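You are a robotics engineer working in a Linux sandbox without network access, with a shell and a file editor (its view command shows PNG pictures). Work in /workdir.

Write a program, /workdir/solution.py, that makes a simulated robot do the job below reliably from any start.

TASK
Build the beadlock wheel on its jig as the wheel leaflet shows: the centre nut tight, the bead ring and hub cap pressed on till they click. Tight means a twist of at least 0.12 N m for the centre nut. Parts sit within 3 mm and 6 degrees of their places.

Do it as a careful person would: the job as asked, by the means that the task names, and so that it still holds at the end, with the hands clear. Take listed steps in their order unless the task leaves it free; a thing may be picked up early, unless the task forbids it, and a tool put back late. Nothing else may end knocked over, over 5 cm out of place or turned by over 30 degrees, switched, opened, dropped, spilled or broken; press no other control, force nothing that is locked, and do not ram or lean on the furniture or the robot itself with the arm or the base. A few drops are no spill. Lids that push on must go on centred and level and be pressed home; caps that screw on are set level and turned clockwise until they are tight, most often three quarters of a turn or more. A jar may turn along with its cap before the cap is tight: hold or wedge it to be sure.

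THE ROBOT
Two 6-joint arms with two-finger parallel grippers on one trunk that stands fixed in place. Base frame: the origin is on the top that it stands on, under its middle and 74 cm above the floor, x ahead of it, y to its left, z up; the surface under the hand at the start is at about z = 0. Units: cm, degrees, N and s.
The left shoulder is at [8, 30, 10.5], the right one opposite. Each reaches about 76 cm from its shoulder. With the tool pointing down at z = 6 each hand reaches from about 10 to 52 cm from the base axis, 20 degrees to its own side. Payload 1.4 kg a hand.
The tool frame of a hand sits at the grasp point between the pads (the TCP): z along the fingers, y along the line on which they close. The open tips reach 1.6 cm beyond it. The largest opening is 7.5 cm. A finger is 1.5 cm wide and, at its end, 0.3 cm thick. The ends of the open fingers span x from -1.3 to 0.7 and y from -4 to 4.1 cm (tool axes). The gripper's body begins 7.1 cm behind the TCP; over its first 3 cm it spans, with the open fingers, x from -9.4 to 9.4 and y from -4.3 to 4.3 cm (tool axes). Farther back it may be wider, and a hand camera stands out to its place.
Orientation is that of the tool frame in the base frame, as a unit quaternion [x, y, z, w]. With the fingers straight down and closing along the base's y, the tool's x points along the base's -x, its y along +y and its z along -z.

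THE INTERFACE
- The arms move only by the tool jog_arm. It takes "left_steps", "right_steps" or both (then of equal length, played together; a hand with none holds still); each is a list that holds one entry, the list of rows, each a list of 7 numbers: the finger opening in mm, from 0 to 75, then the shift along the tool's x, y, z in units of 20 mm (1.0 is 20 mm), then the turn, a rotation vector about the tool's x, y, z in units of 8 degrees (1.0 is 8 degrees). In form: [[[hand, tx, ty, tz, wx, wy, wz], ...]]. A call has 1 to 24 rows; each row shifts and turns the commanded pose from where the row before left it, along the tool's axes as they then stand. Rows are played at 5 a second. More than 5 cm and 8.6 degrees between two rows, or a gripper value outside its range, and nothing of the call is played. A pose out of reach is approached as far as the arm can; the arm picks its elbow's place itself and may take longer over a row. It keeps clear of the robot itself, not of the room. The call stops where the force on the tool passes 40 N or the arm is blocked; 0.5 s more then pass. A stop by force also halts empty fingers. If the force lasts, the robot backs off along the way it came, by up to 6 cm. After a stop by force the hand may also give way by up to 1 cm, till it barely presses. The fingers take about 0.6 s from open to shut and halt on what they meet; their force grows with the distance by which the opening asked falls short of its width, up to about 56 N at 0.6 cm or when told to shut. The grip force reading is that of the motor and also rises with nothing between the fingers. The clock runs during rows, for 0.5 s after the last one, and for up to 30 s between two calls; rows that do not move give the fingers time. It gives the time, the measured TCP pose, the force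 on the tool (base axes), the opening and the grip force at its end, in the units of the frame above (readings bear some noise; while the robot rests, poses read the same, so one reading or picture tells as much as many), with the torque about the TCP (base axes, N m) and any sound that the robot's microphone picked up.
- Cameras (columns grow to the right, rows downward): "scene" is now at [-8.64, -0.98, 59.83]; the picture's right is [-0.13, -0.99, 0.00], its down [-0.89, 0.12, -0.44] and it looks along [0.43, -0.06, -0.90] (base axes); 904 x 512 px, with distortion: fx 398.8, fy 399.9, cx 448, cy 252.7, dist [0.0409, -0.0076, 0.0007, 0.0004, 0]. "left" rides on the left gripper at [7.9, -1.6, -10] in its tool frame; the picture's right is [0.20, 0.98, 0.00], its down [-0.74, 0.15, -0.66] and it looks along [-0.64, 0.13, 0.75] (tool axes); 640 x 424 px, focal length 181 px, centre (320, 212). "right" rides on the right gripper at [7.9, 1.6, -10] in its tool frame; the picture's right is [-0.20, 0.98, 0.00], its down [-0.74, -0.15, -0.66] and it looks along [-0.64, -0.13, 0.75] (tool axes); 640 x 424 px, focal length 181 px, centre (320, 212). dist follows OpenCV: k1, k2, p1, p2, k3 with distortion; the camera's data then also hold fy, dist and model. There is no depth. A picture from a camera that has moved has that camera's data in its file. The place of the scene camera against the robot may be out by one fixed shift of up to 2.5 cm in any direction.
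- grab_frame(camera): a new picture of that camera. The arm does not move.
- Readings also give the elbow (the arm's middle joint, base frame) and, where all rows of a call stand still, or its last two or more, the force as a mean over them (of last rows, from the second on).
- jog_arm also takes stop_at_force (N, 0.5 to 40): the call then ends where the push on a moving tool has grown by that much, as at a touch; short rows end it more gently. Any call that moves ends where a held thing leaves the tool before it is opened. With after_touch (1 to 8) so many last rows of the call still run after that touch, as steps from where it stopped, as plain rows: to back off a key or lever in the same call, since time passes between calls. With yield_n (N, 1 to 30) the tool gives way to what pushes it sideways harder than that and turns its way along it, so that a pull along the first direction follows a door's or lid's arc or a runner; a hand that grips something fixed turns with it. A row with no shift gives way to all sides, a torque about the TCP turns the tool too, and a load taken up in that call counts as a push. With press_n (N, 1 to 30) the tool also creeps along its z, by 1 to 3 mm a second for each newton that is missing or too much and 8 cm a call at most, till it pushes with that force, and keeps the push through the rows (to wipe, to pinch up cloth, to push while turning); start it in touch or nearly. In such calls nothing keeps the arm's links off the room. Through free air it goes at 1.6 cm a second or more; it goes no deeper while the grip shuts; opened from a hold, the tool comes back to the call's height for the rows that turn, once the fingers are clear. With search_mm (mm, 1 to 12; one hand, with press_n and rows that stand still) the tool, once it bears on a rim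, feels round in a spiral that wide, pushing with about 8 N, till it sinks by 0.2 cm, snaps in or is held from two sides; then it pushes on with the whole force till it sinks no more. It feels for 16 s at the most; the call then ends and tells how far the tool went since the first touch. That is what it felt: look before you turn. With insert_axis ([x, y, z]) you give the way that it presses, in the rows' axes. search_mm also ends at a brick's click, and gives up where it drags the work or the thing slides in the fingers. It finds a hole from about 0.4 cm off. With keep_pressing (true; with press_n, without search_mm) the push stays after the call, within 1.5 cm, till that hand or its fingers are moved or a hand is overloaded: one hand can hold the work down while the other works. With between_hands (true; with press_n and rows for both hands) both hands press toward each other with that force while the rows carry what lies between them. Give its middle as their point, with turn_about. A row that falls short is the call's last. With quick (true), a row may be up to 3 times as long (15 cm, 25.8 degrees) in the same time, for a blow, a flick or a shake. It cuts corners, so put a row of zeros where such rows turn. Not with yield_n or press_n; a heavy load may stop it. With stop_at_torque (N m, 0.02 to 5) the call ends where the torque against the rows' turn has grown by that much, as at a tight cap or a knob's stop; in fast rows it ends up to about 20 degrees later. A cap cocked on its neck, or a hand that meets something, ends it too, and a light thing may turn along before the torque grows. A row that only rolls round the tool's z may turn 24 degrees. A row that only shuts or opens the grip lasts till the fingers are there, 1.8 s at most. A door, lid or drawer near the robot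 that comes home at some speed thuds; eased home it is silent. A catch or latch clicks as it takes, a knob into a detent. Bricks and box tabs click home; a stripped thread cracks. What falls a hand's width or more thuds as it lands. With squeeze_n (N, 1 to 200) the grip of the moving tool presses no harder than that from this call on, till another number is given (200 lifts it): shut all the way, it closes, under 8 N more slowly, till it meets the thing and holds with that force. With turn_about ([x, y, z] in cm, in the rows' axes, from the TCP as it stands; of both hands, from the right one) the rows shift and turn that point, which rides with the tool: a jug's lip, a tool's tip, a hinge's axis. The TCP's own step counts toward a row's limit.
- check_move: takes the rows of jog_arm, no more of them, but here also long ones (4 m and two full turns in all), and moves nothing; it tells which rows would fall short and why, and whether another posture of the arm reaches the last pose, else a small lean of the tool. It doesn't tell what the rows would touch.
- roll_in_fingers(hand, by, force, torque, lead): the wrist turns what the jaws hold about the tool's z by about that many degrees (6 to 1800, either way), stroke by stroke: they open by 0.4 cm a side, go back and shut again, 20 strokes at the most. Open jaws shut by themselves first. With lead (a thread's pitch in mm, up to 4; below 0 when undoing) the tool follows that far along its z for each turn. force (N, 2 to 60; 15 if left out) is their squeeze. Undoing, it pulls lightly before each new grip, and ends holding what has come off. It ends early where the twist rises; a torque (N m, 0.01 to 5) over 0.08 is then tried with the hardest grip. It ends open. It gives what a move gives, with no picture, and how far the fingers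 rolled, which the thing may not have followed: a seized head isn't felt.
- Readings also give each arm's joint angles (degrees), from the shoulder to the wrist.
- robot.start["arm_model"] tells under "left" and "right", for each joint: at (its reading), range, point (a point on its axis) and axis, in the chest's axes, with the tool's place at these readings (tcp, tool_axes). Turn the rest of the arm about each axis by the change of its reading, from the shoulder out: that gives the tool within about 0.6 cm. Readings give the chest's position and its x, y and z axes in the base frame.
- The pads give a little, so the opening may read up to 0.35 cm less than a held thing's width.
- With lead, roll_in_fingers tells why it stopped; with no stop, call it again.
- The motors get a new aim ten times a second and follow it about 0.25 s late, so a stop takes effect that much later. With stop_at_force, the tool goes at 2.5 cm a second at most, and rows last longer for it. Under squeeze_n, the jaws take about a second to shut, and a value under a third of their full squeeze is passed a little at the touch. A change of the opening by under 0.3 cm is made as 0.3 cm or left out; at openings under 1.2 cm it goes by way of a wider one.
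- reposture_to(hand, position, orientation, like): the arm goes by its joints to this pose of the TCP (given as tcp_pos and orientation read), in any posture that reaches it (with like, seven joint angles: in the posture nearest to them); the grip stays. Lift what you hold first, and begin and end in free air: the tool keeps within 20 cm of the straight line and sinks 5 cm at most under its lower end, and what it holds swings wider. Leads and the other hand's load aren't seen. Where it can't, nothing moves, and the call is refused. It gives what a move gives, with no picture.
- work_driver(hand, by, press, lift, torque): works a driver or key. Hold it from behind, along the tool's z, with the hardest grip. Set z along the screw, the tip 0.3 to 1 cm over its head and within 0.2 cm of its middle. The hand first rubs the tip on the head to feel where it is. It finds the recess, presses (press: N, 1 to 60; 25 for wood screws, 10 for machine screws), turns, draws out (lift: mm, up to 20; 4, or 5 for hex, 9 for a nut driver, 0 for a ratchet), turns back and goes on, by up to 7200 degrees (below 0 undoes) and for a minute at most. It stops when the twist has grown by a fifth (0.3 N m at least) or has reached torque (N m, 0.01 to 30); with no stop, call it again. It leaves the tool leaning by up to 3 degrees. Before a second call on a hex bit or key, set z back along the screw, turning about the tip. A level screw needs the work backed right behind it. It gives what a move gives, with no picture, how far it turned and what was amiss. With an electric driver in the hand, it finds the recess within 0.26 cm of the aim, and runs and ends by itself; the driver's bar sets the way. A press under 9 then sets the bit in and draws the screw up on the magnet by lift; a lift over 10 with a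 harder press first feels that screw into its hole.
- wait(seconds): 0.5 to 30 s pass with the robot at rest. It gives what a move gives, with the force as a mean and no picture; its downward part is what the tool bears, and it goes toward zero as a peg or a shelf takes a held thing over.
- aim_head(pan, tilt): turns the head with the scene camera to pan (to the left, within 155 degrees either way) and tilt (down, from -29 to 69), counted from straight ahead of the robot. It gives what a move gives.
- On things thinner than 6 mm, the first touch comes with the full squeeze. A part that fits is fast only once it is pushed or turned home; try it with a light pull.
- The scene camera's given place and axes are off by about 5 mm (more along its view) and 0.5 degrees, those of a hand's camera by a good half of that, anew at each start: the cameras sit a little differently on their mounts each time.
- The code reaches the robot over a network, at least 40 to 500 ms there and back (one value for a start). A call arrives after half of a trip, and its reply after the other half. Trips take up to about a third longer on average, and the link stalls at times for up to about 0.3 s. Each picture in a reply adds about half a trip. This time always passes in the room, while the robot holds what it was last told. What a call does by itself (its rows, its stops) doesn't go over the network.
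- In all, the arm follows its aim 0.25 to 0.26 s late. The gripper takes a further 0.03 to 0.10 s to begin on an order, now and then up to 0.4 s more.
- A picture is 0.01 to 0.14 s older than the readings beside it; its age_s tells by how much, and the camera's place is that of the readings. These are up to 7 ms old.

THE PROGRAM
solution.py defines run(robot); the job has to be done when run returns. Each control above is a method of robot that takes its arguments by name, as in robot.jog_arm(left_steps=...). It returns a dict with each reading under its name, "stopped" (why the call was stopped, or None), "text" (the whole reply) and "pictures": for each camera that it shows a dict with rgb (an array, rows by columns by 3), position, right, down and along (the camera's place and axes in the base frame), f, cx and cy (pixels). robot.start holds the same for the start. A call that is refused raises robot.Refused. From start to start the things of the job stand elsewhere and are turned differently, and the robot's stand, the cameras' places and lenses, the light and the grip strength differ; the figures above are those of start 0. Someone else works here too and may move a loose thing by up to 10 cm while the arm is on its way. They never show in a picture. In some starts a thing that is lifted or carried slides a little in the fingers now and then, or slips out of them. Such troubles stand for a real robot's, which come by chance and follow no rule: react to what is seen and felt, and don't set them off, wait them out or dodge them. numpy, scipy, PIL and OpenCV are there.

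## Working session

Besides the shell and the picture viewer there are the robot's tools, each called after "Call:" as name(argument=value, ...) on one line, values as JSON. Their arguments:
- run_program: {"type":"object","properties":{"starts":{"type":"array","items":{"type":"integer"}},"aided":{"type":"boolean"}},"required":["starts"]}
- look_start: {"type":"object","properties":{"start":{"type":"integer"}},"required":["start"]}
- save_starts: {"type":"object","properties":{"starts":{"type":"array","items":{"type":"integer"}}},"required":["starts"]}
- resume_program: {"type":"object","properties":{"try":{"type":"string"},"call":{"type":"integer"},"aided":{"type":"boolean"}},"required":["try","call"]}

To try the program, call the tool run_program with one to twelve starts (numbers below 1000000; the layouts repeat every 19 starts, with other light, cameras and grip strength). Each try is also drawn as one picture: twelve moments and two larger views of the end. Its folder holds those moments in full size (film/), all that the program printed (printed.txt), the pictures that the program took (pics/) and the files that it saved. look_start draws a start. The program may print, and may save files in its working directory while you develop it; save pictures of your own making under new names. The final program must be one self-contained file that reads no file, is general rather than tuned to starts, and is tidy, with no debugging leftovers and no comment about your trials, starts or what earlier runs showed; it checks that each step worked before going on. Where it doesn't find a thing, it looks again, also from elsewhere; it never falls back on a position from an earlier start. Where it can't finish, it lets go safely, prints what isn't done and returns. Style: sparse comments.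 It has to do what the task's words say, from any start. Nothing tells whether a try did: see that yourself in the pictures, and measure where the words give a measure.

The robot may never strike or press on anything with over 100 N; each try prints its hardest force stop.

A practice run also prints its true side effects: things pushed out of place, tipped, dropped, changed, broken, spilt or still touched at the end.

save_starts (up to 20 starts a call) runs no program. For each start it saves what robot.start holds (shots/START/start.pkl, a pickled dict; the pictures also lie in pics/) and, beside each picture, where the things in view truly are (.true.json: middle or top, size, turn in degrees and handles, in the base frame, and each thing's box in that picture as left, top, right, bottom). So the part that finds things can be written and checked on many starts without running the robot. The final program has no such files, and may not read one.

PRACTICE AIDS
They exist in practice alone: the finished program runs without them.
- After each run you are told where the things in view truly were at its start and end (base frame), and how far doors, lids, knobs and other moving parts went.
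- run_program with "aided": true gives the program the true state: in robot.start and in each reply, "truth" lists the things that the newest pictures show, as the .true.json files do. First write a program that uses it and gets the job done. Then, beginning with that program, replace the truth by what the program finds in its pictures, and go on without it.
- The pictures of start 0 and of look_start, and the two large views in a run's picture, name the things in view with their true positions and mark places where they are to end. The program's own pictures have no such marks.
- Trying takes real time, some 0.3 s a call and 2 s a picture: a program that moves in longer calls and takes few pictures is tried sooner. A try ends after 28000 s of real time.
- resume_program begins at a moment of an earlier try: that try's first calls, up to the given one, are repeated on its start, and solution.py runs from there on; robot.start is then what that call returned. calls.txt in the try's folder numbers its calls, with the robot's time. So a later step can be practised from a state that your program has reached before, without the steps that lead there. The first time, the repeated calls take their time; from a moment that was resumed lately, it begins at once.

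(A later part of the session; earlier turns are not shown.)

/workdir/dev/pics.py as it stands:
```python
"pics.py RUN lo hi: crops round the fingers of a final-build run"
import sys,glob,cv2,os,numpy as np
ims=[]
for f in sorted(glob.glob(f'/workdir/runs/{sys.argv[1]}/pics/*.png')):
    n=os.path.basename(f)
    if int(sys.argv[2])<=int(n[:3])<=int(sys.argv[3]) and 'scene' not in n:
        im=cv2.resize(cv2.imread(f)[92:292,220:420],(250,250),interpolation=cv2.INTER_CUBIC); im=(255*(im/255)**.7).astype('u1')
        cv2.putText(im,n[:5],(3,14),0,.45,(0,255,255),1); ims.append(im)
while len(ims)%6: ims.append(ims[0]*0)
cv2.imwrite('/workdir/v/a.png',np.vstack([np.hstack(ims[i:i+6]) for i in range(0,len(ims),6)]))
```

Call:
run_program(starts=[148,149,150,151,152,153,154,155])

```text
start 148: the program ran to its end; ended at 1094 s after 483 calls; force stops 0; side effects: none; picture: runs/060_start148/film.png
truly, at the start (base frame, cm): rear rim half middle [20.2, -3.9, 3.3], turned -29.0 degrees; brass weight middle [18.7, 2.9, 1.1], turned 109.0 degrees; brass weight middle [39.6, -18.5, 1.1], turned 157.0 degrees; brass weight middle [21.5, 7.5, 1.1], turned -178.0 degrees; brass weight middle [29.6, -18.4, 1.1], turned -3.0 degrees; inner ring middle [38.8, -5.4, 1.3], turned 171.0 degrees; crawler tyre middle [39.9, 22.1, 2.0], turned 91.0 degrees; front rim half middle [42.4, 10.6, 1.0], turned 85.0 degrees; bead ring middle [47.2, -9.4, 0.5], turned -3.0 degrees; centre nut middle [32.8, -4.8, 0.5], turned 152.0 degrees; hub cap middle [40.0, 0.1, 0.6], turned 90.0 degrees; thumb nut middle [42.2, 36.9, 0.6], turned -90.0 degrees; scrap tray middle [30.2, 37.9, 1.1], turned -90.0 degrees; thumb nut middle [42.2, 41.9, 0.6], turned -90.0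 degrees; gearbox cover middle [41.7, 52.4, 1.7], turned -90.0 degrees; gearbox leaflet middle [63.1, 53.4, 13.3], turned -90.0 degrees
truly, at the end (base frame, cm): rear rim half middle [29.2, 3.9, 5.5], turned -90.0 degrees; brass weight middle [30.3, 5.0, 4.0], turned 17.0 degrees; inner ring middle [29.2, 3.8, 3.8], turned 139.0 degrees; crawler tyre middle [29.2, 3.8, 4.5], turned 60.0 degrees; front rim half middle [29.2, 3.8, 6.1], turned 90.0 degrees; bead ring middle [29.2, 3.8, 6.9], turned 25.0 degrees; centre nut middle [29.2, 3.9, 7.6], turned 80.0 degrees; hub cap middle [29.2, 3.9, 8.9], turned 107.0 degrees; scrap tray middle [30.2, 37.9, 1.1], turned -90.0 degrees; thumb nut middle [42.2, 36.9, 0.6], turned -90.0 degrees; gearbox cover middle [41.7, 52.4, 1.7], turned -90.0 degrees
Trouble: the rear rim half is not where it was.
Trouble: the rear rim half is not between the fingers.
The wheel is built.

start 149: the program ran to its end; ended at 1225 s after 572 calls; force stops 0; side effects: none; picture: runs/060_start149/film.png
truly, at the start (base frame, cm): rear rim half middle [27.4, 16.2, 3.3], turned -40.0 degrees; brass weight middle [35.4, -4.1, 1.1], turned -40.0 degrees; brass weight middle [30.9, -3.2, 1.1], turned 119.0 degrees; brass weight middle [44.8, -5.2, 1.1], turned -3.0 degrees; brass weight middle [16.3, 7.9, 1.1], turned -1.0 degrees; inner ring middle [14.5, 22.8, 1.3], turned -150.0 degrees; crawler tyre middle [40.4, 17.6, 2.0], turned -179.0 degrees; front rim half middle [10.1, 1.4, 1.0], turned -138.0 degrees; bead ring middle [24.0, -7.6, 0.5], turned 69.0 degrees; centre nut middle [28.5, -14.5, 0.5], turned -74.0 degrees; hub cap middle [11.1, 14.8, 0.6], turned 89.0 degrees; thumb nut middle [37.2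, 36.9, 0.6], turned -90.0 degrees; thumb nut middle [37.2, 41.9, 0.6], turned -90.0 degrees; scrap tray middle [25.2, 37.9, 1.1], turned -90.0 degrees; gearbox cover middle [36.7, 52.4, 1.7], turned -90.0 degrees; gearbox leaflet middle [58.1, 53.4, 13.3], turned -90.0 degrees
truly, at the end (base frame, cm): rear rim half middle [24.2, 3.9, 5.5], turned -89.0 degrees; brass weight middle [25.3, 4.9, 4.0], turned -37.0 degrees; inner ring middle [24.3, 3.9, 3.8], turned -76.0 degrees; crawler tyre middle [24.3, 3.8, 4.5], turned 149.0 degrees; front rim half middle [24.3, 3.9, 6.1], turned -32.0 degrees; bead ring middle [24.3, 3.9, 6.9], turned 88.0 degrees; centre nut middle [24.2, 3.9, 7.6], turned -58.0 degrees; hub cap middle [24.3, 3.9, 8.9], turned 44.0 degrees; scrap tray middle [25.2, 37.9, 1.1], turned -90.0 degrees; thumb nut middle [37.2, 36.9, 0.6], turned -90.0 degrees; thumb nut middle [37.2, 41.9, 0.6], turned -90.0 degrees; gearbox cover middle [36.7, 52.4, 1.7], turned -90.0 degrees; gearbox leaflet middle [58.1, 53.4, 13.3], turned -90.0 degrees
Trouble: the bead ring did not click.
Trouble: the bead ring is not between the fingers.
The wheel is built.

start 150: the program ran to its end; ended at 914 s after 436 calls; force stops 0; side effects: none; picture: runs/060_start150/film.png
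truly, at the start (base frame, cm): rear rim half middle [46.7, -3.4, 3.3], turned -170.0 degrees; brass weight middle [29.8, -16.8, 1.1], turned -34.0 degrees; brass weight middle [22.9, -19.9, 1.1], turned -78.0 degrees; brass weight middle [25.9, 12.8, 1.1], turned 136.0 degrees; brass weight middle [19.1, 5.6, 1.1], turned 121.0 degrees; inner ring middle [30.7, 19.3, 1.3], turned 139.0 degrees; crawler tyre middle [43.6, 17.2, 2.0], turned -101.0 degrees; front rim half middle [27.5, -8.8, 1.0], turned -121.0 degrees; bead ring middle [11.3, 8.3, 0.5], turned -96.0 degrees; centre nut middle [41.7, 6.8, 0.5], turned 156.0 degrees; hub cap middle [16.5, -1.7, 0.6], turned -137.0 degrees; thumb nut middle [42.2, 36.9, 0.6], turned -90.0 degrees; thumb nut middle [42.2, 41.9, 0.6], turned -90.0 degrees; scrap tray middle [30.2, 37.9, 1.1], turned -90.0 degrees; gearbox cover middle [41.7, 52.4, 1.7], turned -90.0 degrees; gearbox leaflet middle [63.1, 53.4, 13.3], turned -90.0 degrees
truly, at the end (base frame, cm): rear rim half middle [29.2, 3.9, 5.5], turned -89.0 degrees; brass weight middle [30.3, 5.0, 4.0], turned -3.0 degrees; inner ring middle [29.3, 3.9, 3.8], turned 122.0 degrees; crawler tyre middle [29.3, 3.9, 4.5], turned -115.0 degrees; front rim half middle [29.3, 4.0, 6.1], turned -150.0 degrees; bead ring middle [29.3, 4.0, 6.9], turned -80.0 degrees; centre nut middle [29.2, 3.9, 7.6], turned 139.0 degrees; hub cap middle [29.2, 3.9, 8.8], turned -108.0 degrees; scrap tray middle [30.2, 37.9, 1.1], turned -90.0 degrees; thumb nut middle [42.2, 41.9, 0.6], turned -90.0 degrees; gearbox cover middle [41.7, 52.4, 1.7], turned -90.0 degrees
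The wheel is built.

start 151: the program ran to its end; ended at 960 s after 440 calls; force stops 0; side effects: none; picture: runs/060_start151/film.png
truly, at the start (base frame, cm): rear rim half middle [44.2, -5.6, 3.3], turned 178.0 degrees; brass weight middle [26.3, -5.4, 1.1], turned -78.0 degrees; brass weight middle [24.5, -21.8, 1.1], turned -61.0 degrees; brass weight middle [33.1, -11.0, 1.1], turned 66.0 degrees; brass weight middle [31.9, -14.7, 1.1], turned -130.0 degrees; inner ring middle [29.0, 22.7, 1.3], turned -88.0 degrees; crawler tyre middle [40.6, 9.2, 2.0], turned 135.0 degrees; front rim half middle [20.6, 14.1, 1.0], turned 36.0 degrees; bead ring middle [15.0, -9.4, 0.5], turned 2.0 degrees; centre nut middle [9.0, -1.8, 0.5], turned -74.0 degrees; hub cap middle [36.5, -19.9, 0.6], turned -103.0 degrees; thumb nut middle [42.2, 36.9, 0.6], turned -90.0 degrees; scrap tray middle [30.2, 37.9, 1.1], turned -90.0 degrees; thumb nut middle [42.2, 41.9, 0.6], turned -90.0 degrees; gearbox cover middle [41.7, 52.4, 1.7], turned -90.0 degrees; gearbox leaflet middle [63.1, 53.4, 13.3], turned -90.0 degrees
truly, at the end (base frame, cm): rear rim half middle [29.2, 3.9, 5.5], turned 180.0 degrees; brass weight middle [30.3, 5.0, 4.0], turned 83.0 degrees; inner ring middle [29.3, 3.9, 3.8], turned -103.0 degrees; crawler tyre middle [29.2, 4.0, 4.5], turned 118.0 degrees; front rim half middle [29.2, 4.0, 6.1], turned -23.0 degrees; bead ring middle [29.2, 4.0, 7.0], turned 46.0 degrees; centre nut middle [29.2, 3.9, 7.6], turned 51.0 degrees; hub cap middle [29.2, 3.9, 8.8], turned -78.0 degrees; scrap tray middle [30.2, 37.9, 1.1], turned -90.0 degrees; thumb nut middle [42.2, 36.9, 0.6], turned -90.0 degrees; gearbox cover middle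 [41.7, 52.4, 1.7], turned -90.0 degrees
The wheel is built.

start 152: the program ran to its end; ended at 978 s after 455 calls; force stops 0; side effects: none; picture: runs/060_start152/film.png
truly, at the start (base frame, cm): rear rim half middle [32.8, 15.9, 3.3], turned -74.0 degrees; brass weight middle [32.5, -8.9, 1.1], turned 11.0 degrees; brass weight middle [34.1, -4.5, 1.1], turned -111.0 degrees; brass weight middle [18.6, 0.1, 1.1], turned -89.0 degrees; brass weight middle [34.2, -25.6, 1.1], turned -179.0 degrees; inner ring middle [9.7, 6.4, 1.3], turned -72.0 degrees; crawler tyre middle [45.9, 16.9, 2.0], turned -179.0 degrees; front rim half middle [39.4, 2.5, 1.0], turned -169.0 degrees; bead ring middle [48.2, 4.0, 0.5], turned 155.0 degrees; centre nut middle [12.5, -11.5, 0.5], turned -163.0 degrees; hub cap middle [41.9, -5.8, 0.6], turned -73.0 degrees; thumb nut middle [42.2, 36.9, 0.6], turned -90.0 degrees; thumb nut middle [42.2, 41.9, 0.6], turned -90.0 degrees; scrap tray middle [30.2, 37.9, 1.1], turned -90.0 degrees; gearbox cover middle [41.7, 52.4, 1.7], turned -90.0 degrees; gearbox leaflet middle [63.1, 53.4, 13.3], turned -90.0 degrees
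truly, at the end (base frame, cm): rear rim half middle [29.2, 3.9, 5.5], turned -90.0 degrees; brass weight middle [30.3, 5.0, 4.0], turned 16.0 degrees; inner ring middle [29.3, 3.9, 3.8], turned -72.0 degrees; crawler tyre middle [29.4, 3.9, 4.5], turned 152.0 degrees; front rim half middle [29.3, 3.9, 6.1], turned -91.0 degrees; bead ring middle [29.3, 3.9, 7.0], turned 50.0 degrees; centre nut middle [29.2, 3.9, 7.6], turned -139.0 degrees; hub cap middle [29.2, 3.9, 8.8], turned -43.0 degrees; scrap tray middle [30.2, 37.9, 1.1], turned -90.0 degrees; thumb nut middle [42.2, 36.9, 0.6], turned -90.0 degrees; gearbox cover middle [41.7, 52.4, 1.7], turned -90.0 degrees
The wheel is built.

start 153: the program ran to its end; ended at 849 s after 400 calls; force stops 0; side effects: none; picture: runs/060_start153/film.png
truly, at the start (base frame, cm): rear rim half middle [44.6, -46.6, 3.3], turned -96.0 degrees; brass weight middle [37.4, -42.9, 1.1], turned -75.0 degrees; brass weight middle [28.6, -27.7, 1.1], turned -169.0 degrees; brass weight middle [33.1, -45.4, 1.1], turned 6.0 degrees; brass weight middle [32.9, -24.8, 1.1], turned 17.0 degrees; inner ring middle [11.8, -10.4, 1.3], turned 78.0 degrees; crawler tyre middle [38.9, -15.1, 2.0], turned -93.0 degrees; front rim half middle [14.5, -53.4, 1.0], turned 60.0 degrees; bead ring middle [26.2, -48.7, 0.5], turned -144.0 degrees; centre nut middle [42.7, -36.6, 0.5], turned 167.0 degrees; hub cap middle [38.8, -39.4, 0.6], turned 13.0 degrees; output gear middle [37.2, 30.4, 0.9], turned -90.0 degrees; gearbox cover middle [41.7, 12.4, 1.7], turned -90.0 degrees; gearbox leaflet middle [63.1, 13.4, 13.3], turned -90.0 degrees; thumb nut middle [42.2, 1.9, 0.6], turned -90.0 degrees; thumb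 nut middle [42.2, -3.1, 0.6], turned -90.0 degrees
truly, at the end (base frame, cm): crawler tyre middle [29.2, -36.1, 4.5], turned -115.0 degrees; front rim half middle [29.2, -36.1, 6.1], turned 85.0 degrees; bead ring middle [29.2, -36.1, 6.9], turned -88.0 degrees; centre nut middle [29.2, -36.1, 7.6], turned 146.0 degrees; hub cap middle [29.2, -36.1, 8.9], turned -8.0 degrees; output gear middle [37.2, 30.4, 0.9], turned -90.0 degrees; gearbox cover middle [41.7, 12.4, 1.7], turned -90.0 degrees; scrap tray middle [30.2, -2.1, 1.1], turned -90.0 degrees; thumb nut middle [42.2, -3.1, 0.6], turned -90.0 degrees; thumb nut middle [42.2, 1.9, 0.6], turned -90.0 degrees; wheel leaflet middle [60.3, -41.2, 13.3], turned -90.0 degrees; gearbox leaflet middle [63.1, 13.4, 13.3], turned -90.0 degrees
The wheel is built.

start 154: the program ran to its end; ended at 985 s after 476 calls; force stops 0; side effects: none; picture: runs/060_start154/film.png
truly, at the start (base frame, cm): rear rim half middle [24.3, -11.2, 3.3], turned 50.0 degrees; brass weight middle [22.3, -1.3, 1.1], turned 158.0 degrees; brass weight middle [32.3, -4.3, 1.1], turned 96.0 degrees; brass weight middle [35.6, 12.2, 1.1], turned 177.0 degrees; brass weight middle [41.1, 13.5, 1.1], turned 42.0 degrees; inner ring middle [23.9, 14.0, 1.3], turned -82.0 degrees; crawler tyre middle [35.9, 22.9, 2.0], turned 82.0 degrees; front rim half middle [41.6, 1.3, 1.0], turned -82.0 degrees; bead ring middle [16.7, 5.1, 0.5], turned 43.0 degrees; centre nut middle [40.3, 9.2, 0.5], turned -20.0 degrees; hub cap middle [25.9, -19.9, 0.6], turned -166.0 degrees; thumb nut middle [42.2, 36.9, 0.6], turned -90.0 degrees; thumb nut middle [42.2, 41.9, 0.6], turned -90.0 degrees; scrap tray middle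 [30.2, 37.9, 1.1], turned -90.0 degrees; gearbox cover middle [41.7, 52.4, 1.7], turned -90.0 degrees; gearbox leaflet middle [63.1, 53.4, 13.3], turned -90.0 degrees
truly, at the end (base frame, cm): rear rim half middle [29.2, 3.9, 5.5], turned 90.0 degrees; brass weight middle [28.2, 2.9, 4.0], turned -143.0 degrees; brass weight middle [30.3, 5.0, 4.0], turned 97.0 degrees; inner ring middle [29.3, 3.9, 3.8], turned -110.0 degrees; crawler tyre middle [29.3, 3.9, 4.5], turned 45.0 degrees; front rim half middle [29.3, 4.0, 6.1], turned -138.0 degrees; bead ring middle [29.3, 4.0, 7.0], turned -29.0 degrees; centre nut middle [29.2, 3.9, 7.6], turned -29.0 degrees; hub cap middle [29.2, 3.9, 8.8], turned -98.0 degrees; scrap tray middle [30.2, 37.9, 1.1], turned -90.0 degrees; thumb nut middle [42.2, 36.9, 0.6], turned -90.0 degrees; thumb nut middle [42.2, 41.9, 0.6], turned -90.0 degrees; gearbox cover middle [41.7, 52.4, 1.7], turned -90.0 degrees
Trouble: stopped in row 9 (left hand): the held thing left the tool; the commanded pose is now the measured one.
The wheel is built.

start 155: the program ran to its end; ended at 968 s after 458 calls; force stops 0; side effects: none; picture: runs/060_start155/film.png
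truly, at the start (base frame, cm): rear rim half middle [39.7, -0.7, 3.3], turned -73.0 degrees; brass weight middle [15.9, 11.2, 1.1], turned -148.0 degrees; brass weight middle [34.7, -11.1, 1.1], turned 156.0 degrees; brass weight middle [31.6, -16.7, 1.1], turned 167.0 degrees; brass weight middle [47.2, 1.1, 1.1], turned 132.0 degrees; inner ring middle [26.2, 20.9, 1.3], turned -162.0 degrees; crawler tyre middle [43.7, 23.3, 2.0], turned -180.0 degrees; front rim half middle [11.4, -2.9, 1.0], turned -140.0 degrees; bead ring middle [38.3, 9.1, 0.5], turned 73.0 degrees; centre nut middle [46.1, 9.0, 0.5], turned -32.0 degrees; hub cap middle [31.0, -13.4, 0.6], turned 68.0 degrees; thumb nut middle [42.2, 36.9, 0.6], turned -90.0 degrees; thumb nut middle [42.2, 41.9, 0.6], turned -90.0 degrees; scrap tray middle [30.2, 37.9, 1.1], turned -90.0 degrees; gearbox cover middle [41.7, 52.4, 1.7], turned -90.0 degrees; gearbox leaflet middle [63.1, 53.4, 13.3], turned -90.0 degrees
truly, at the end (base frame, cm): rear rim half middle [29.2, 3.9, 5.5], turned -90.0 degrees; brass weight middle [28.1, 2.9, 4.0], turned 180.0 degrees; brass weight middle [30.2, 5.0, 4.0], turned 138.0 degrees; inner ring middle [29.1, 3.9, 3.8], turned 139.0 degrees; crawler tyre middle [29.1, 4.0, 4.5], turned -178.0 degrees; front rim half middle [29.1, 3.9, 6.1], turned -30.0 degrees; bead ring middle [29.1, 3.9, 7.0], turned 29.0 degrees; centre nut middle [29.2, 3.9, 7.6], turned -93.0 degrees; hub cap middle [29.2, 3.9, 8.8], turned 85.0 degrees; scrap tray middle [30.2, 37.9, 1.1], turned -90.0 degrees; thumb nut middle [42.2, 41.9, 0.6], turned -90.0 degrees; gearbox cover middle [41.7, 52.4, 1.7], turned -90.0 degrees
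The wheel is built.
```

```bash
cd /workdir; grep -h -o '"name": "wheel leaflet"[^}]*' shots/1/pics/*.true.json | cut -c1-140; ls runs/060_start148/pics | grep png | sed -n 24,42p | tr '\n' ' '; cd dev; cat > full.py <<'E'
"full.py RUN lo hi [cols]: whole pictures of a final-build run"
import sys,glob,cv2,os,numpy as np
ims=[]; C=int(sys.argv[4]) if len(sys.argv)>4 else 3
for f in sorted(glob.glob(f'/workdir/runs/{sys.argv[1]}/pics/*.png')):
    n=os.path.basename(f)
    if int(sys.argv[2])<=int(n[:3])<=int(sys.argv[3]) and 'scene' not in n:
        im=cv2.imread(f)[20:330,100:540]; im=(255*(im/255)**.7).astype('u1')
        cv2.putText(im,n[:5],(3,14),0,.45,(0,255,255),1); ims.append(im)
while len(ims)%C: ims.append(ims[0]*0)
cv2.imwrite('/workdir/v/a.png',np.vstack([np.hstack(ims[i:i+C]) for i in range(0,len(ims),C)]))
E
python full.py 060_start148 60 118
```

```text
058_right.png 065_left.png 067_left.png 072_right.png 075_right.png 077_right.png 080_right.png 084_scene.png 086_right.png 090_right.png 092_right.png 094_right.png 097_right.png 110_right.png 113_right.png 116_right.png 118_right.png 121_right.png 126_right.png 
```

View /workdir/v/a.png

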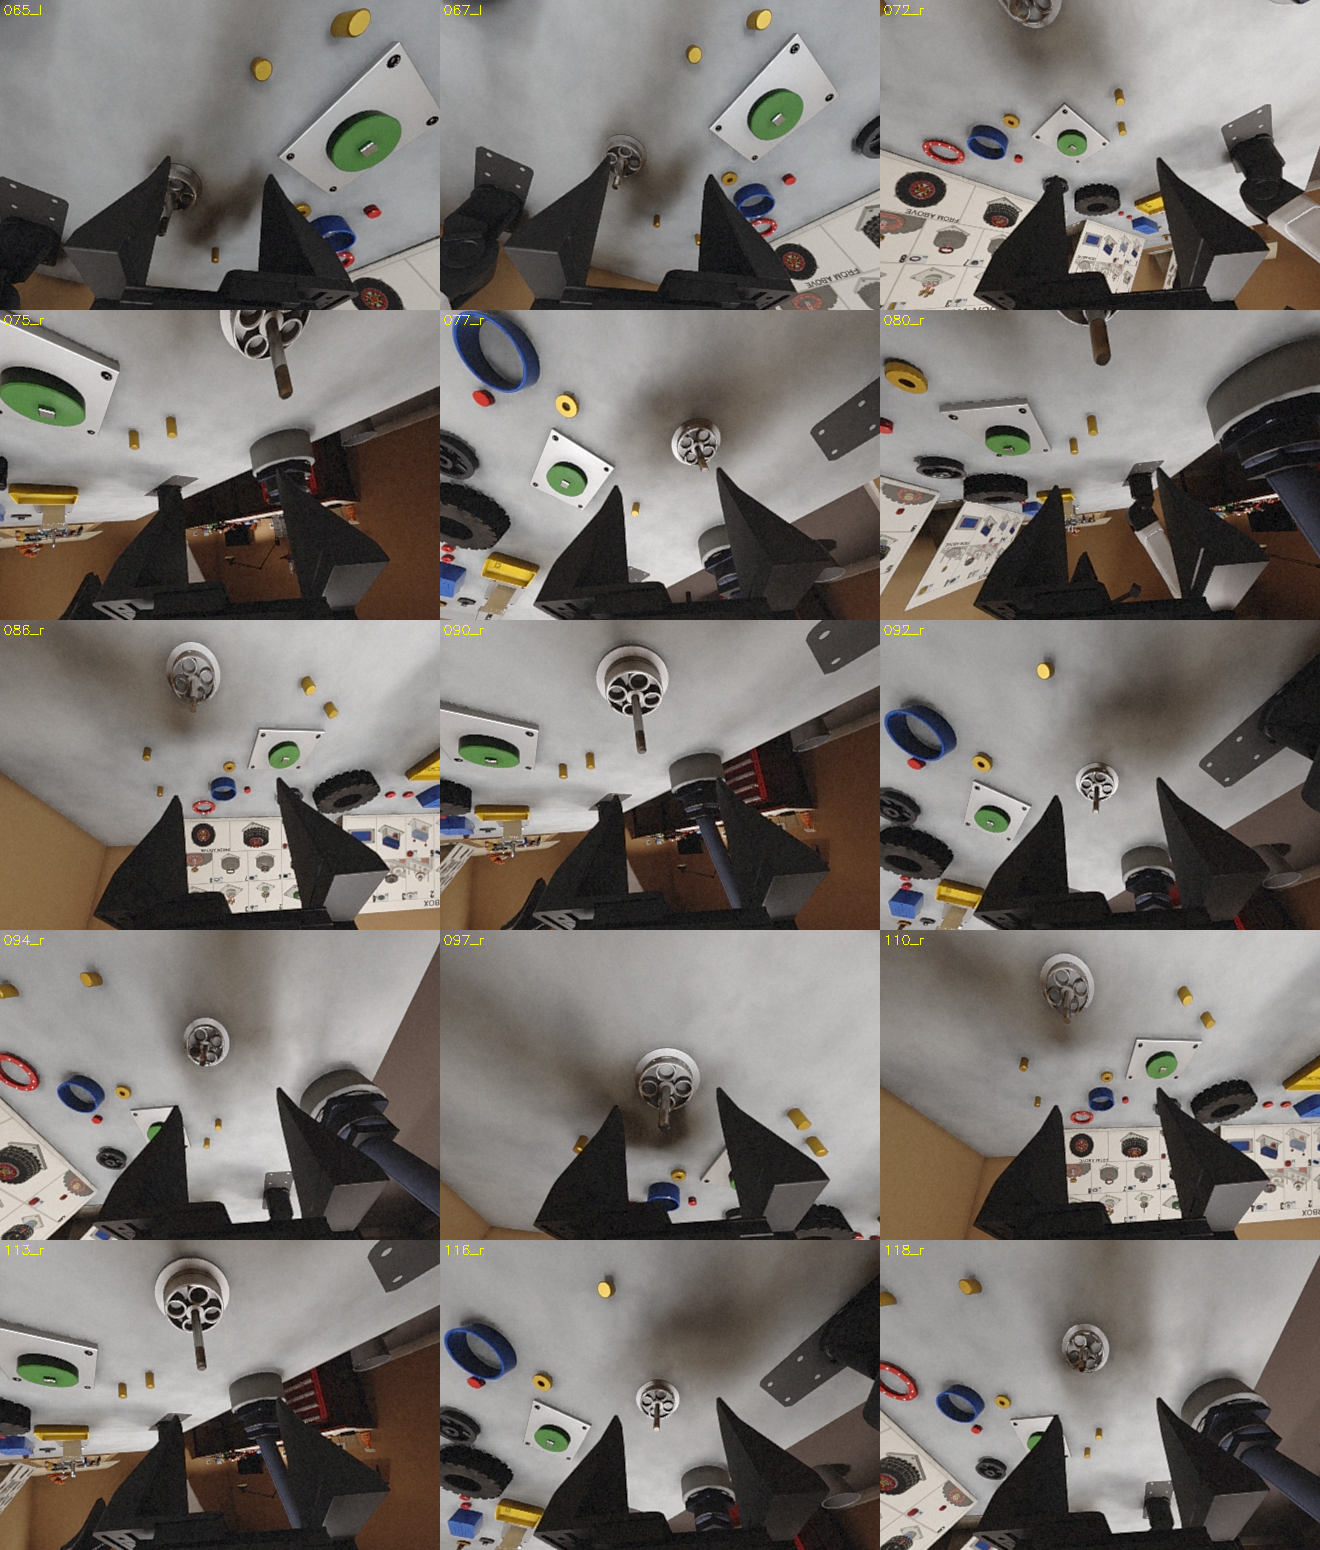

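```bash
cd /workdir; ls runs/060_start149/pics | grep png | tail -32 | tr '\n' ' '; cd dev; python pics.py 060_start149 300 520
```

```text
319_left.png 325_left.png 328_left.png 337_left.png 340_left.png 356_left.png 374_left.png 394_left.png 397_left.png 399_left.png 401_left.png 404_left.png 415_left.png 417_left.png 419_left.png 421_left.png 424_left.png 431_left.png 440_left.png 445_left.png 450_left.png 461_left.png 463_left.png 478_right.png 483_right.png 486_right.png 494_right.png 498_left.png 609_left.png 614_left.png 618_left.png 626_left.png 
```

View /workdir/v/a.png

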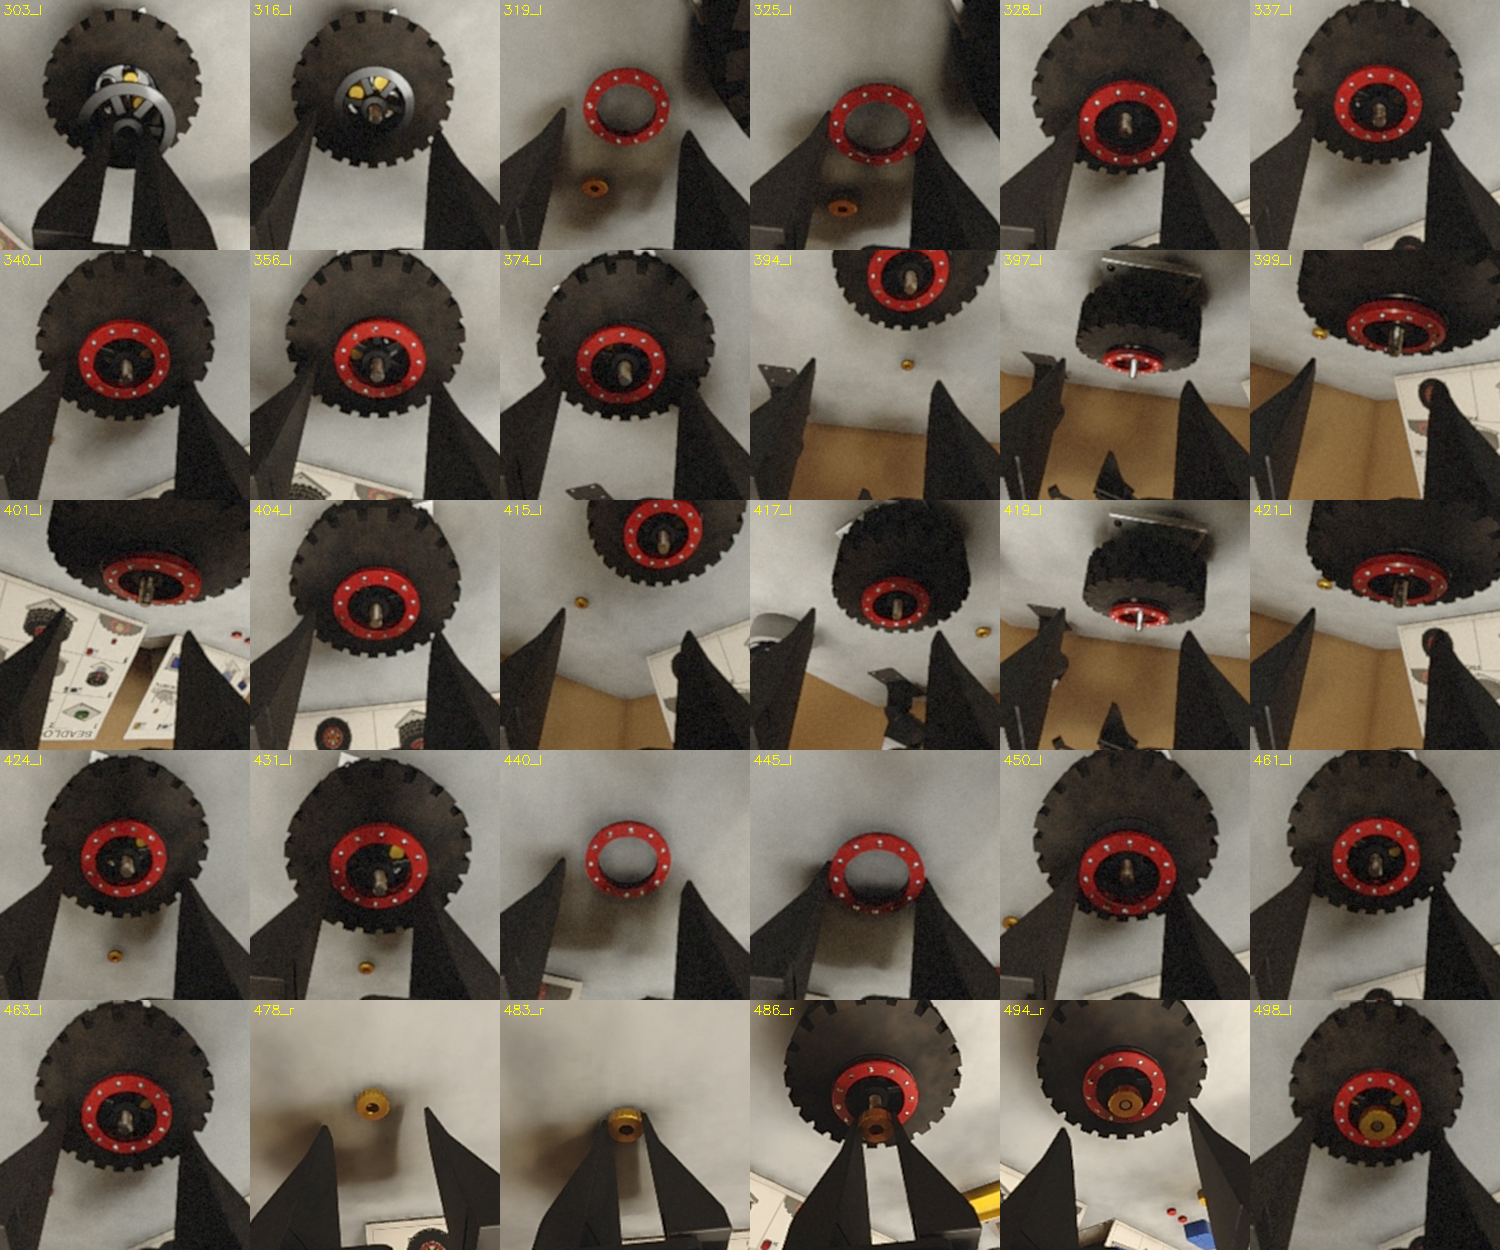

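Call:
run_program(starts=[156,157,158,162,175,176,177,187])

```text
start 156: the program ran to its end; ended at 892 s after 438 calls; force stops 0; side effects: none; picture: runs/061_start156/film.png
truly, at the start (base frame, cm): rear rim half middle [16.8, -18.3, 3.3], turned -143.0 degrees; brass weight middle [36.7, -10.8, 1.1], turned 14.0 degrees; brass weight middle [41.0, -13.5, 1.1], turned -80.0 degrees; brass weight middle [29.3, 7.8, 1.1], turned -10.0 degrees; brass weight middle [22.4, 8.5, 1.1], turned -174.0 degrees; inner ring middle [4.7, 10.9, 1.3], turned -80.0 degrees; crawler tyre middle [39.0, 4.3, 2.0], turned -173.0 degrees; front rim half middle [22.3, -31.4, 1.0], turned 86.0 degrees; bead ring middle [33.7, 20.1, 0.5], turned 139.0 degrees; centre nut middle [29.6, -17.8, 0.5], turned 65.0 degrees; hub cap middle [32.4, -13.6, 0.6], turned 43.0 degrees; thumb nut middle [37.2, 31.9, 0.6], turned -90.0 degrees; thumb nut middle [37.2, 36.9, 0.6], turned -90.0 degrees; scrap tray middle [25.2, 32.9, 1.1], turned -90.0 degrees; gearbox cover middle [36.7, 47.4, 1.7], turned -90.0 degrees; gearbox leaflet middle [58.1, 48.4, 13.3], turned -90.0 degrees
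truly, at the end (base frame, cm): rear rim half middle [24.2, -1.1, 5.5], turned -90.0 degrees; brass weight middle [23.1, -2.2, 4.0], turned 16.0 degrees; inner ring middle [24.2, -1.1, 3.8], turned -122.0 degrees; crawler tyre middle [24.2, -1.2, 4.5], turned 161.0 degrees; front rim half middle [24.2, -1.1, 6.1], turned 68.0 degrees; bead ring middle [24.2, -1.1, 7.0], turned 112.0 degrees; centre nut middle [24.2, -1.1, 7.6], turned 85.0 degrees; hub cap middle [24.2, -1.1, 8.9], turned 58.0 degrees; scrap tray middle [25.2, 32.9, 1.1], turned -90.0 degrees; thumb nut middle [37.2, 31.9, 0.6], turned -90.0 degrees; thumb nut middle [37.2, 36.9, 0.6], turned -90.0 degrees; gearbox cover middle [36.7, 47.4, 1.7], turned -90.0 degrees; gearbox leaflet middle [58.1, 48.4, 13.3], turned -90.0 degrees; output gear middle [32.2, 65.4, 0.9], turned -90.0 degrees; wheel leaflet middle [57.3, -5.9, 13.3], turned -90.0 degrees
The wheel is built.

start 157: the program ran to its end; ended at 882 s after 464 calls; force stops 0; side effects: none; picture: runs/061_start157/film.png
truly, at the start (base frame, cm): rear rim half middle [10.7, -1.3, 3.3], turned -31.0 degrees; brass weight middle [24.0, -17.7, 1.1], turned 97.0 degrees; brass weight middle [17.3, -4.7, 1.1], turned -91.0 degrees; brass weight middle [13.7, 8.1, 1.1], turned -61.0 degrees; brass weight middle [35.1, -21.3, 1.1], turned 2.0 degrees; inner ring middle [2.4, 10.2, 1.3], turned 131.0 degrees; crawler tyre middle [37.3, 21.2, 2.0], turned -104.0 degrees; front rim half middle [40.4, 7.7, 1.0], turned 140.0 degrees; bead ring middle [16.1, -12.6, 0.5], turned 40.0 degrees; centre nut middle [35.1, -7.7, 0.5], turned 102.0 degrees; hub cap middle [38.1, 1.0, 0.6], turned 91.0 degrees; thumb nut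 middle [37.2, 36.9, 0.6], turned -90.0 degrees; thumb nut middle [37.2, 41.9, 0.6], turned -90.0 degrees; scrap tray middle [25.2, 37.9, 1.1], turned -90.0 degrees; gearbox cover middle [36.7, 52.4, 1.7], turned -90.0 degrees; gearbox leaflet middle [58.1, 53.4, 13.3], turned -90.0 degrees
truly, at the end (base frame, cm): rear rim half middle [24.2, 3.9, 5.5], turned 0.0 degrees; brass weight middle [25.2, 5.0, 4.0], turned 150.0 degrees; brass weight middle [23.1, 2.9, 4.0], turned -2.0 degrees; inner ring middle [24.2, 3.9, 3.8], turned 144.0 degrees; crawler tyre middle [24.2, 3.9, 4.5], turned -138.0 degrees; front rim half middle [24.2, 3.9, 6.1], turned -143.0 degrees; bead ring middle [24.2, 3.9, 7.0], turned 83.0 degrees; centre nut middle [24.2, 3.9, 7.6], turned 24.0 degrees; hub cap middle [24.2, 3.9, 8.8], turned 58.0 degrees; scrap tray middle [25.2, 37.9, 1.1], turned -90.0 degrees; thumb nut middle [37.2, 36.9, 0.6], turned -90.0 degrees; thumb nut middle [37.2, 41.9, 0.6], turned -90.0 degrees; gearbox cover middle [36.7, 52.4, 1.7], turned -90.0 degrees; gearbox leaflet middle [58.1, 53.4, 13.3], turned -90.0 degrees
The wheel is built.

start 158: the program ran to its end; ended at 945 s after 631 calls; force stops 0; side effects: none; picture: runs/061_start158/film.png
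truly, at the start (base frame, cm): rear rim half middle [18.5, 16.5, 3.3], turned 40.0 degrees; brass weight middle [31.4, -1.3, 1.1], turned -33.0 degrees; brass weight middle [19.6, -8.9, 1.1], turned 163.0 degrees; brass weight middle [13.5, -13.0, 1.1], turned -103.0 degrees; brass weight middle [6.1, -15.3, 1.1], turned -5.0 degrees; inner ring middle [37.9, 24.4, 1.3], turned -14.0 degrees; crawler tyre middle [35.9, 12.6, 2.0], turned 91.0 degrees; front rim half middle [41.4, -1.5, 1.0], turned 3.0 degrees; bead ring middle [33.9, -16.1, 0.5], turned -107.0 degrees; centre nut middle [19.5, 8.7, 0.5], turned 55.0 degrees; hub cap middle [14.3, -1.0, 0.6], turned -112.0 degrees; thumb nut middle [37.2, 31.9, 0.6], turned -90.0 degrees; thumb nut middle [37.2, 36.9, 0.6], turned -90.0 degrees; scrap tray middle [25.2, 32.9, 1.1], turned -90.0 degrees; gearbox cover middle [36.7, 47.4, 1.7], turned -90.0 degrees; gearbox leaflet middle [58.1, 48.4, 13.3], turned -90.0 degrees
truly, at the end (base frame, cm): rear rim half middle [24.2, -1.1, 5.5], turned 0.0 degrees; brass weight middle [23.1, -2.2, 4.0], turned 9.0 degrees; brass weight middle [25.3, -2.2, 4.0], turned -170.0 degrees; brass weight middle [25.3, -0.1, 4.0], turned -65.0 degrees; brass weight middle [23.2, -0.1, 4.0], turned -91.0 degrees; inner ring middle [24.2, -1.1, 3.8], turned -58.0 degrees; crawler tyre middle [24.2, -1.2, 4.5], turned 62.0 degrees; front rim half middle [24.2, -1.2, 6.1], turned 20.0 degrees; bead ring middle [24.2, -1.2, 7.0], turned -90.0 degrees; centre nut middle [24.2, -1.1, 7.6], turned -9.0 degrees; hub cap middle [24.2, -1.1, 8.9], turned 98.0 degrees; scrap tray middle [25.2, 32.9, 1.1], turned -90.0 degrees; thumb nut middle [37.2, 31.9, 0.6], turned -90.0 degrees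; thumb nut middle [37.2, 36.9, 0.6], turned -90.0 degrees; gearbox cover middle [36.7, 47.4, 1.7], turned -90.0 degrees; gearbox leaflet middle [58.1, 48.4, 13.3], turned -90.0 degrees
Trouble: right hand out of reach, approached as far as the arm can.
The wheel is built.

start 162: the program ran to its end; ended at 882 s after 449 calls; force stops 0; side effects: none; picture: runs/061_start162/film.png
truly, at the start (base frame, cm): rear rim half middle [17.2, 0.9, 3.3], turned -71.0 degrees; brass weight middle [14.3, -25.6, 1.1], turned -47.0 degrees; brass weight middle [46.6, -3.8, 1.1], turned -40.0 degrees; brass weight middle [24.2, -8.9, 1.1], turned 65.0 degrees; brass weight middle [33.1, -30.6, 1.1], turned -144.0 degrees; inner ring middle [27.5, 13.1, 1.3], turned 59.0 degrees; crawler tyre middle [41.8, 16.7, 2.0], turned 134.0 degrees; front rim half middle [16.8, 14.5, 1.0], turned 151.0 degrees; bead ring middle [32.1, -13.8, 0.5], turned -132.0 degrees; centre nut middle [37.8, 0.5, 0.5], turned 42.0 degrees; hub cap middle [41.5, -14.5, 0.6], turned -2.0 degrees; thumb nut middle [42.2, 31.9, 0.6], turned -90.0 degrees; thumb nut middle [42.2, 36.9, 0.6], turned -90.0 degrees; scrap tray middle [30.2, 32.9, 1.1], turned -90.0 degrees; gearbox cover middle [41.7, 47.4, 1.7], turned -90.0 degrees; gearbox leaflet middle [63.1, 48.4, 13.3], turned -90.0 degrees
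truly, at the end (base frame, cm): rear rim half middle [29.2, -1.1, 5.5], turned -90.0 degrees; brass weight middle [30.2, -2.2, 4.0], turned -116.0 degrees; brass weight middle [28.1, -0.1, 4.0], turned -7.0 degrees; inner ring middle [29.2, -1.2, 3.8], turned 45.0 degrees; crawler tyre middle [29.3, -1.2, 4.5], turned 149.0 degrees; front rim half middle [29.2, -1.1, 6.1], turned 89.0 degrees; bead ring middle [29.2, -1.1, 6.9], turned -101.0 degrees; centre nut middle [29.2, -1.1, 7.6], turned 32.0 degrees; hub cap middle [29.2, -1.1, 8.8], turned 60.0 degrees; scrap tray middle [30.2, 32.9, 1.1], turned -90.0 degrees; thumb nut middle [42.2, 31.9, 0.6], turned -90.0 degrees; thumb nut middle [42.2, 36.9, 0.6], turned -90.0 degrees; gearbox cover middle [41.7, 47.4, 1.7], turned -90.0 degrees; output gear middle [37.2, 65.4, 0.9], turned -90.0 degrees; gearbox leaflet middle [63.1, 48.4, 13.3], turned -90.0 degrees
The wheel is built.

start 175: the program ran to its end; ended at 1057 s after 451 calls; force stops 0; side effects: none; picture: runs/061_start175/film.png
truly, at the start (base frame, cm): rear rim half middle [16.8, -18.3, 3.3], turned -143.0 degrees; brass weight middle [36.7, -10.8, 1.1], turned 14.0 degrees; brass weight middle [41.0, -13.5, 1.1], turned -80.0 degrees; brass weight middle [29.3, 7.8, 1.1], turned -10.0 degrees; brass weight middle [22.4, 8.5, 1.1], turned -174.0 degrees; inner ring middle [4.7, 10.9, 1.3], turned -80.0 degrees; crawler tyre middle [39.0, 4.3, 2.0], turned -173.0 degrees; front rim half middle [22.3, -31.4, 1.0], turned 86.0 degrees; bead ring middle [33.7, 20.1, 0.5], turned 139.0 degrees; centre nut middle [29.6, -17.8, 0.5], turned 65.0 degrees; hub cap middle [32.4, -13.6, 0.6], turned 43.0 degrees; thumb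 nut middle [37.2, 31.9, 0.6], turned -90.0 degrees; thumb nut middle [37.2, 36.9, 0.6], turned -90.0 degrees; scrap tray middle [25.2, 32.9, 1.1], turned -90.0 degrees; gearbox cover middle [36.7, 47.4, 1.7], turned -90.0 degrees; gearbox leaflet middle [58.1, 48.4, 13.3], turned -90.0 degrees
truly, at the end (base frame, cm): rear rim half middle [24.2, -1.1, 5.5], turned -90.0 degrees; brass weight middle [23.1, -2.2, 4.0], turned -17.0 degrees; inner ring middle [24.2, -1.1, 3.8], turned -125.0 degrees; crawler tyre middle [24.2, -1.1, 4.5], turned 173.0 degrees; front rim half middle [24.2, -1.0, 6.1], turned 65.0 degrees; bead ring middle [24.2, -1.0, 7.0], turned 107.0 degrees; centre nut middle [24.2, -1.1, 7.6], turned 70.0 degrees; hub cap middle [24.2, -1.1, 8.9], turned 56.0 degrees; scrap tray middle [25.2, 32.9, 1.1], turned -90.0 degrees; thumb nut middle [37.2, 31.9, 0.6], turned -90.0 degrees; thumb nut middle [37.2, 36.9, 0.6], turned -90.0 degrees; gearbox cover middle [36.7, 47.4, 1.7], turned -90.0 degrees; gearbox leaflet middle [58.1, 48.4, 13.3], turned -90.0 degrees; output gear middle [32.2, 65.4, 0.9], turned -90.0 degrees; wheel leaflet middle [57.3, -5.9, 13.3], turned -90.0 degrees
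The wheel is built.

start 176: the program ran to its end; ended at 930 s after 475 calls; force stops 0; side effects: none; picture: runs/061_start176/film.png
truly, at the start (base frame, cm): rear rim half middle [10.7, -1.3, 3.3], turned -31.0 degrees; brass weight middle [24.0, -17.7, 1.1], turned 97.0 degrees; brass weight middle [17.3, -4.7, 1.1], turned -91.0 degrees; brass weight middle [13.7, 8.1, 1.1], turned -61.0 degrees; brass weight middle [35.1, -21.3, 1.1], turned 2.0 degrees; inner ring middle [2.4, 10.2, 1.3], turned 131.0 degrees; crawler tyre middle [37.3, 21.2, 2.0], turned -104.0 degrees; front rim half middle [40.4, 7.7, 1.0], turned 140.0 degrees; bead ring middle [16.1, -12.6, 0.5], turned 40.0 degrees; centre nut middle [35.1, -7.7, 0.5], turned 102.0 degrees; hub cap middle [38.1, 1.0, 0.6], turned 91.0 degrees; thumb nut middle [37.2, 36.9, 0.6], turned -90.0 degrees; thumb nut middle [37.2, 41.9, 0.6], turned -90.0 degrees; scrap tray middle [25.2, 37.9, 1.1], turned -90.0 degrees; gearbox cover middle [36.7, 52.4, 1.7], turned -90.0 degrees; gearbox leaflet middle [58.1, 53.4, 13.3], turned -90.0 degrees
truly, at the end (base frame, cm): rear rim half middle [24.2, 3.9, 5.5], turned 0.0 degrees; brass weight middle [25.3, 4.9, 4.0], turned 150.0 degrees; brass weight middle [25.3, 2.8, 4.0], turned -97.0 degrees; brass weight middle [23.1, 2.8, 4.0], turned 44.0 degrees; inner ring middle [24.3, 3.8, 3.8], turned 145.0 degrees; crawler tyre middle [24.3, 3.8, 4.5], turned -150.0 degrees; front rim half middle [24.2, 3.8, 6.1], turned -154.0 degrees; bead ring middle [24.2, 3.8, 7.0], turned 85.0 degrees; centre nut middle [24.2, 3.9, 7.6], turned 79.0 degrees; hub cap middle [24.2, 3.9, 8.8], turned 60.0 degrees; scrap tray middle [25.2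, 37.9, 1.1], turned -90.0 degrees; thumb nut middle [37.2, 36.9, 0.6], turned -90.0 degrees; thumb nut middle [37.2, 41.9, 0.6], turned -90.0 degrees; gearbox cover middle [36.7, 52.4, 1.7], turned -90.0 degrees; gearbox leaflet middle [58.1, 53.4, 13.3], turned -90.0 degrees
The wheel is built.

start 177: the program ran to its end; ended at 1148 s after 600 calls; force stops 0; side effects: none; picture: runs/061_start177/film.png
truly, at the start (base frame, cm): rear rim half middle [18.5, 16.5, 3.3], turned 40.0 degrees; brass weight middle [31.4, -1.3, 1.1], turned -33.0 degrees; brass weight middle [19.6, -8.9, 1.1], turned 163.0 degrees; brass weight middle [13.5, -13.0, 1.1], turned -103.0 degrees; brass weight middle [6.1, -15.3, 1.1], turned -5.0 degrees; inner ring middle [37.9, 24.4, 1.3], turned -14.0 degrees; crawler tyre middle [35.9, 12.6, 2.0], turned 91.0 degrees; front rim half middle [41.4, -1.5, 1.0], turned 3.0 degrees; bead ring middle [33.9, -16.1, 0.5], turned -107.0 degrees; centre nut middle [19.5, 8.7, 0.5], turned 55.0 degrees; hub cap middle [14.3, -1.0, 0.6], turned -112.0 degrees; thumb nut middle [37.2, 31.9, 0.6], turned -90.0 degrees; thumb nut middle [37.2, 36.9, 0.6], turned -90.0 degrees; scrap tray middle [25.2, 32.9, 1.1], turned -90.0 degrees; gearbox cover middle [36.7, 47.4, 1.7], turned -90.0 degrees; gearbox leaflet middle [58.1, 48.4, 13.3], turned -90.0 degrees
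truly, at the end (base frame, cm): rear rim half middle [24.2, -1.1, 5.5], turned 0.0 degrees; brass weight middle [23.2, -2.2, 4.0], turned 111.0 degrees; brass weight middle [25.3, 0.0, 4.0], turned -63.0 degrees; inner ring middle [24.3, -1.1, 3.8], turned -58.0 degrees; crawler tyre middle [24.3, -1.2, 4.5], turned 61.0 degrees; front rim half middle [24.3, -1.1, 6.1], turned 11.0 degrees; bead ring middle [24.3, -1.1, 7.0], turned -93.0 degrees; centre nut middle [24.2, -1.1, 7.6], turned -10.0 degrees; hub cap middle [24.2, -1.1, 8.8], turned 112.0 degrees; scrap tray middle [25.2, 32.9, 1.1], turned -90.0 degrees; thumb nut middle [37.2, 31.9, 0.6], turned -90.0 degrees; thumb nut middle [37.2, 36.9, 0.6], turned -90.0 degrees; gearbox cover middle [36.7, 47.4, 1.7], turned -90.0 degrees; gearbox leaflet middle [58.1, 48.4, 13.3], turned -90.0 degrees; output gear middle [32.2, 65.4, 0.9], turned -90.0 degrees
Trouble: the front rim half slid in the fingers.
The wheel is built.

start 187: the program ran to its end; ended at 1770 s after 394 calls; force stops 0; side effects: none; picture: runs/061_start187/film.png
truly, at the start (base frame, cm): rear rim half middle [27.4, 16.2, 3.3], turned -40.0 degrees; brass weight middle [35.4, -4.1, 1.1], turned -40.0 degrees; brass weight middle [30.9, -3.2, 1.1], turned 119.0 degrees; brass weight middle [44.8, -5.2, 1.1], turned -3.0 degrees; brass weight middle [16.3, 7.9, 1.1], turned -1.0 degrees; inner ring middle [14.5, 22.8, 1.3], turned -150.0 degrees; crawler tyre middle [40.4, 17.6, 2.0], turned -179.0 degrees; front rim half middle [10.1, 1.4, 1.0], turned -138.0 degrees; bead ring middle [24.0, -7.6, 0.5], turned 69.0 degrees; centre nut middle [28.5, -14.5, 0.5], turned -74.0 degrees; hub cap middle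 [11.1, 14.8, 0.6], turned 89.0 degrees; thumb nut middle [37.2, 36.9, 0.6], turned -90.0 degrees; thumb nut middle [37.2, 41.9, 0.6], turned -90.0 degrees; scrap tray middle [25.2, 37.9, 1.1], turned -90.0 degrees; gearbox cover middle [36.7, 52.4, 1.7], turned -90.0 degrees; gearbox leaflet middle [58.1, 53.4, 13.3], turned -90.0 degrees
truly, at the end (base frame, cm): rear rim half middle [27.7, 16.2, 1.6], turned 24.0 degrees; brass weight middle [35.4, -4.1, 1.1], turned -40.0 degrees; brass weight middle [30.9, -3.2, 1.1], turned 119.0 degrees; brass weight middle [44.8, -5.2, 1.1], turned -3.0 degrees; brass weight middle [16.3, 7.9, 1.1], turned -1.0 degrees; inner ring middle [14.5, 22.8, 1.3], turned -150.0 degrees; crawler tyre middle [40.4, 17.6, 2.0], turned -179.0 degrees; front rim half middle [10.1, 1.4, 1.0], turned -138.0 degrees; bead ring middle [18.0, -9.1, 0.5], turned 64.0 degrees; centre nut middle [28.5, -14.5, 0.5], turned -74.0 degrees; hub cap middle [11.1, 14.8, 0.6], turned 89.0 degrees; scrap tray middle [25.2, 37.9, 1.1], turned -90.0 degrees; thumb nut middle [37.2, 36.9, 0.6], turned -90.0 degrees; thumb nut middle [37.2, 41.9, 0.6], turned -90.0 degrees; gearbox cover middle [36.7, 52.4, 1.7], turned -90.0 degrees; gearbox leaflet middle [58.1, 53.4, 13.3], turned -90.0 degrees
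Trouble: stopped in row 15 (left hand): the held thing left the tool; the commanded pose is now the measured one.
Trouble: the rear rim half is not where it was.
Trouble: the rear rim half is not where it was.
Trouble: the rear rim half is not where it was.
Trouble: the rear rim half is not where it was.
Trouble: the rear rim half is not where it was.
Trouble: the rear rim half is not where it was.
Trouble: the rear rim half is not where it was.
Trouble: the rear rim half is not where it was.
Not done: fit the rear rim half, fit the brass weight, fit the inner ring, fit the tyre, fit the front rim half, fit the bead ring, press the bead ring home, fit the centre nut, tighten the centre nut, fit the hub cap, press the hub cap home.
```

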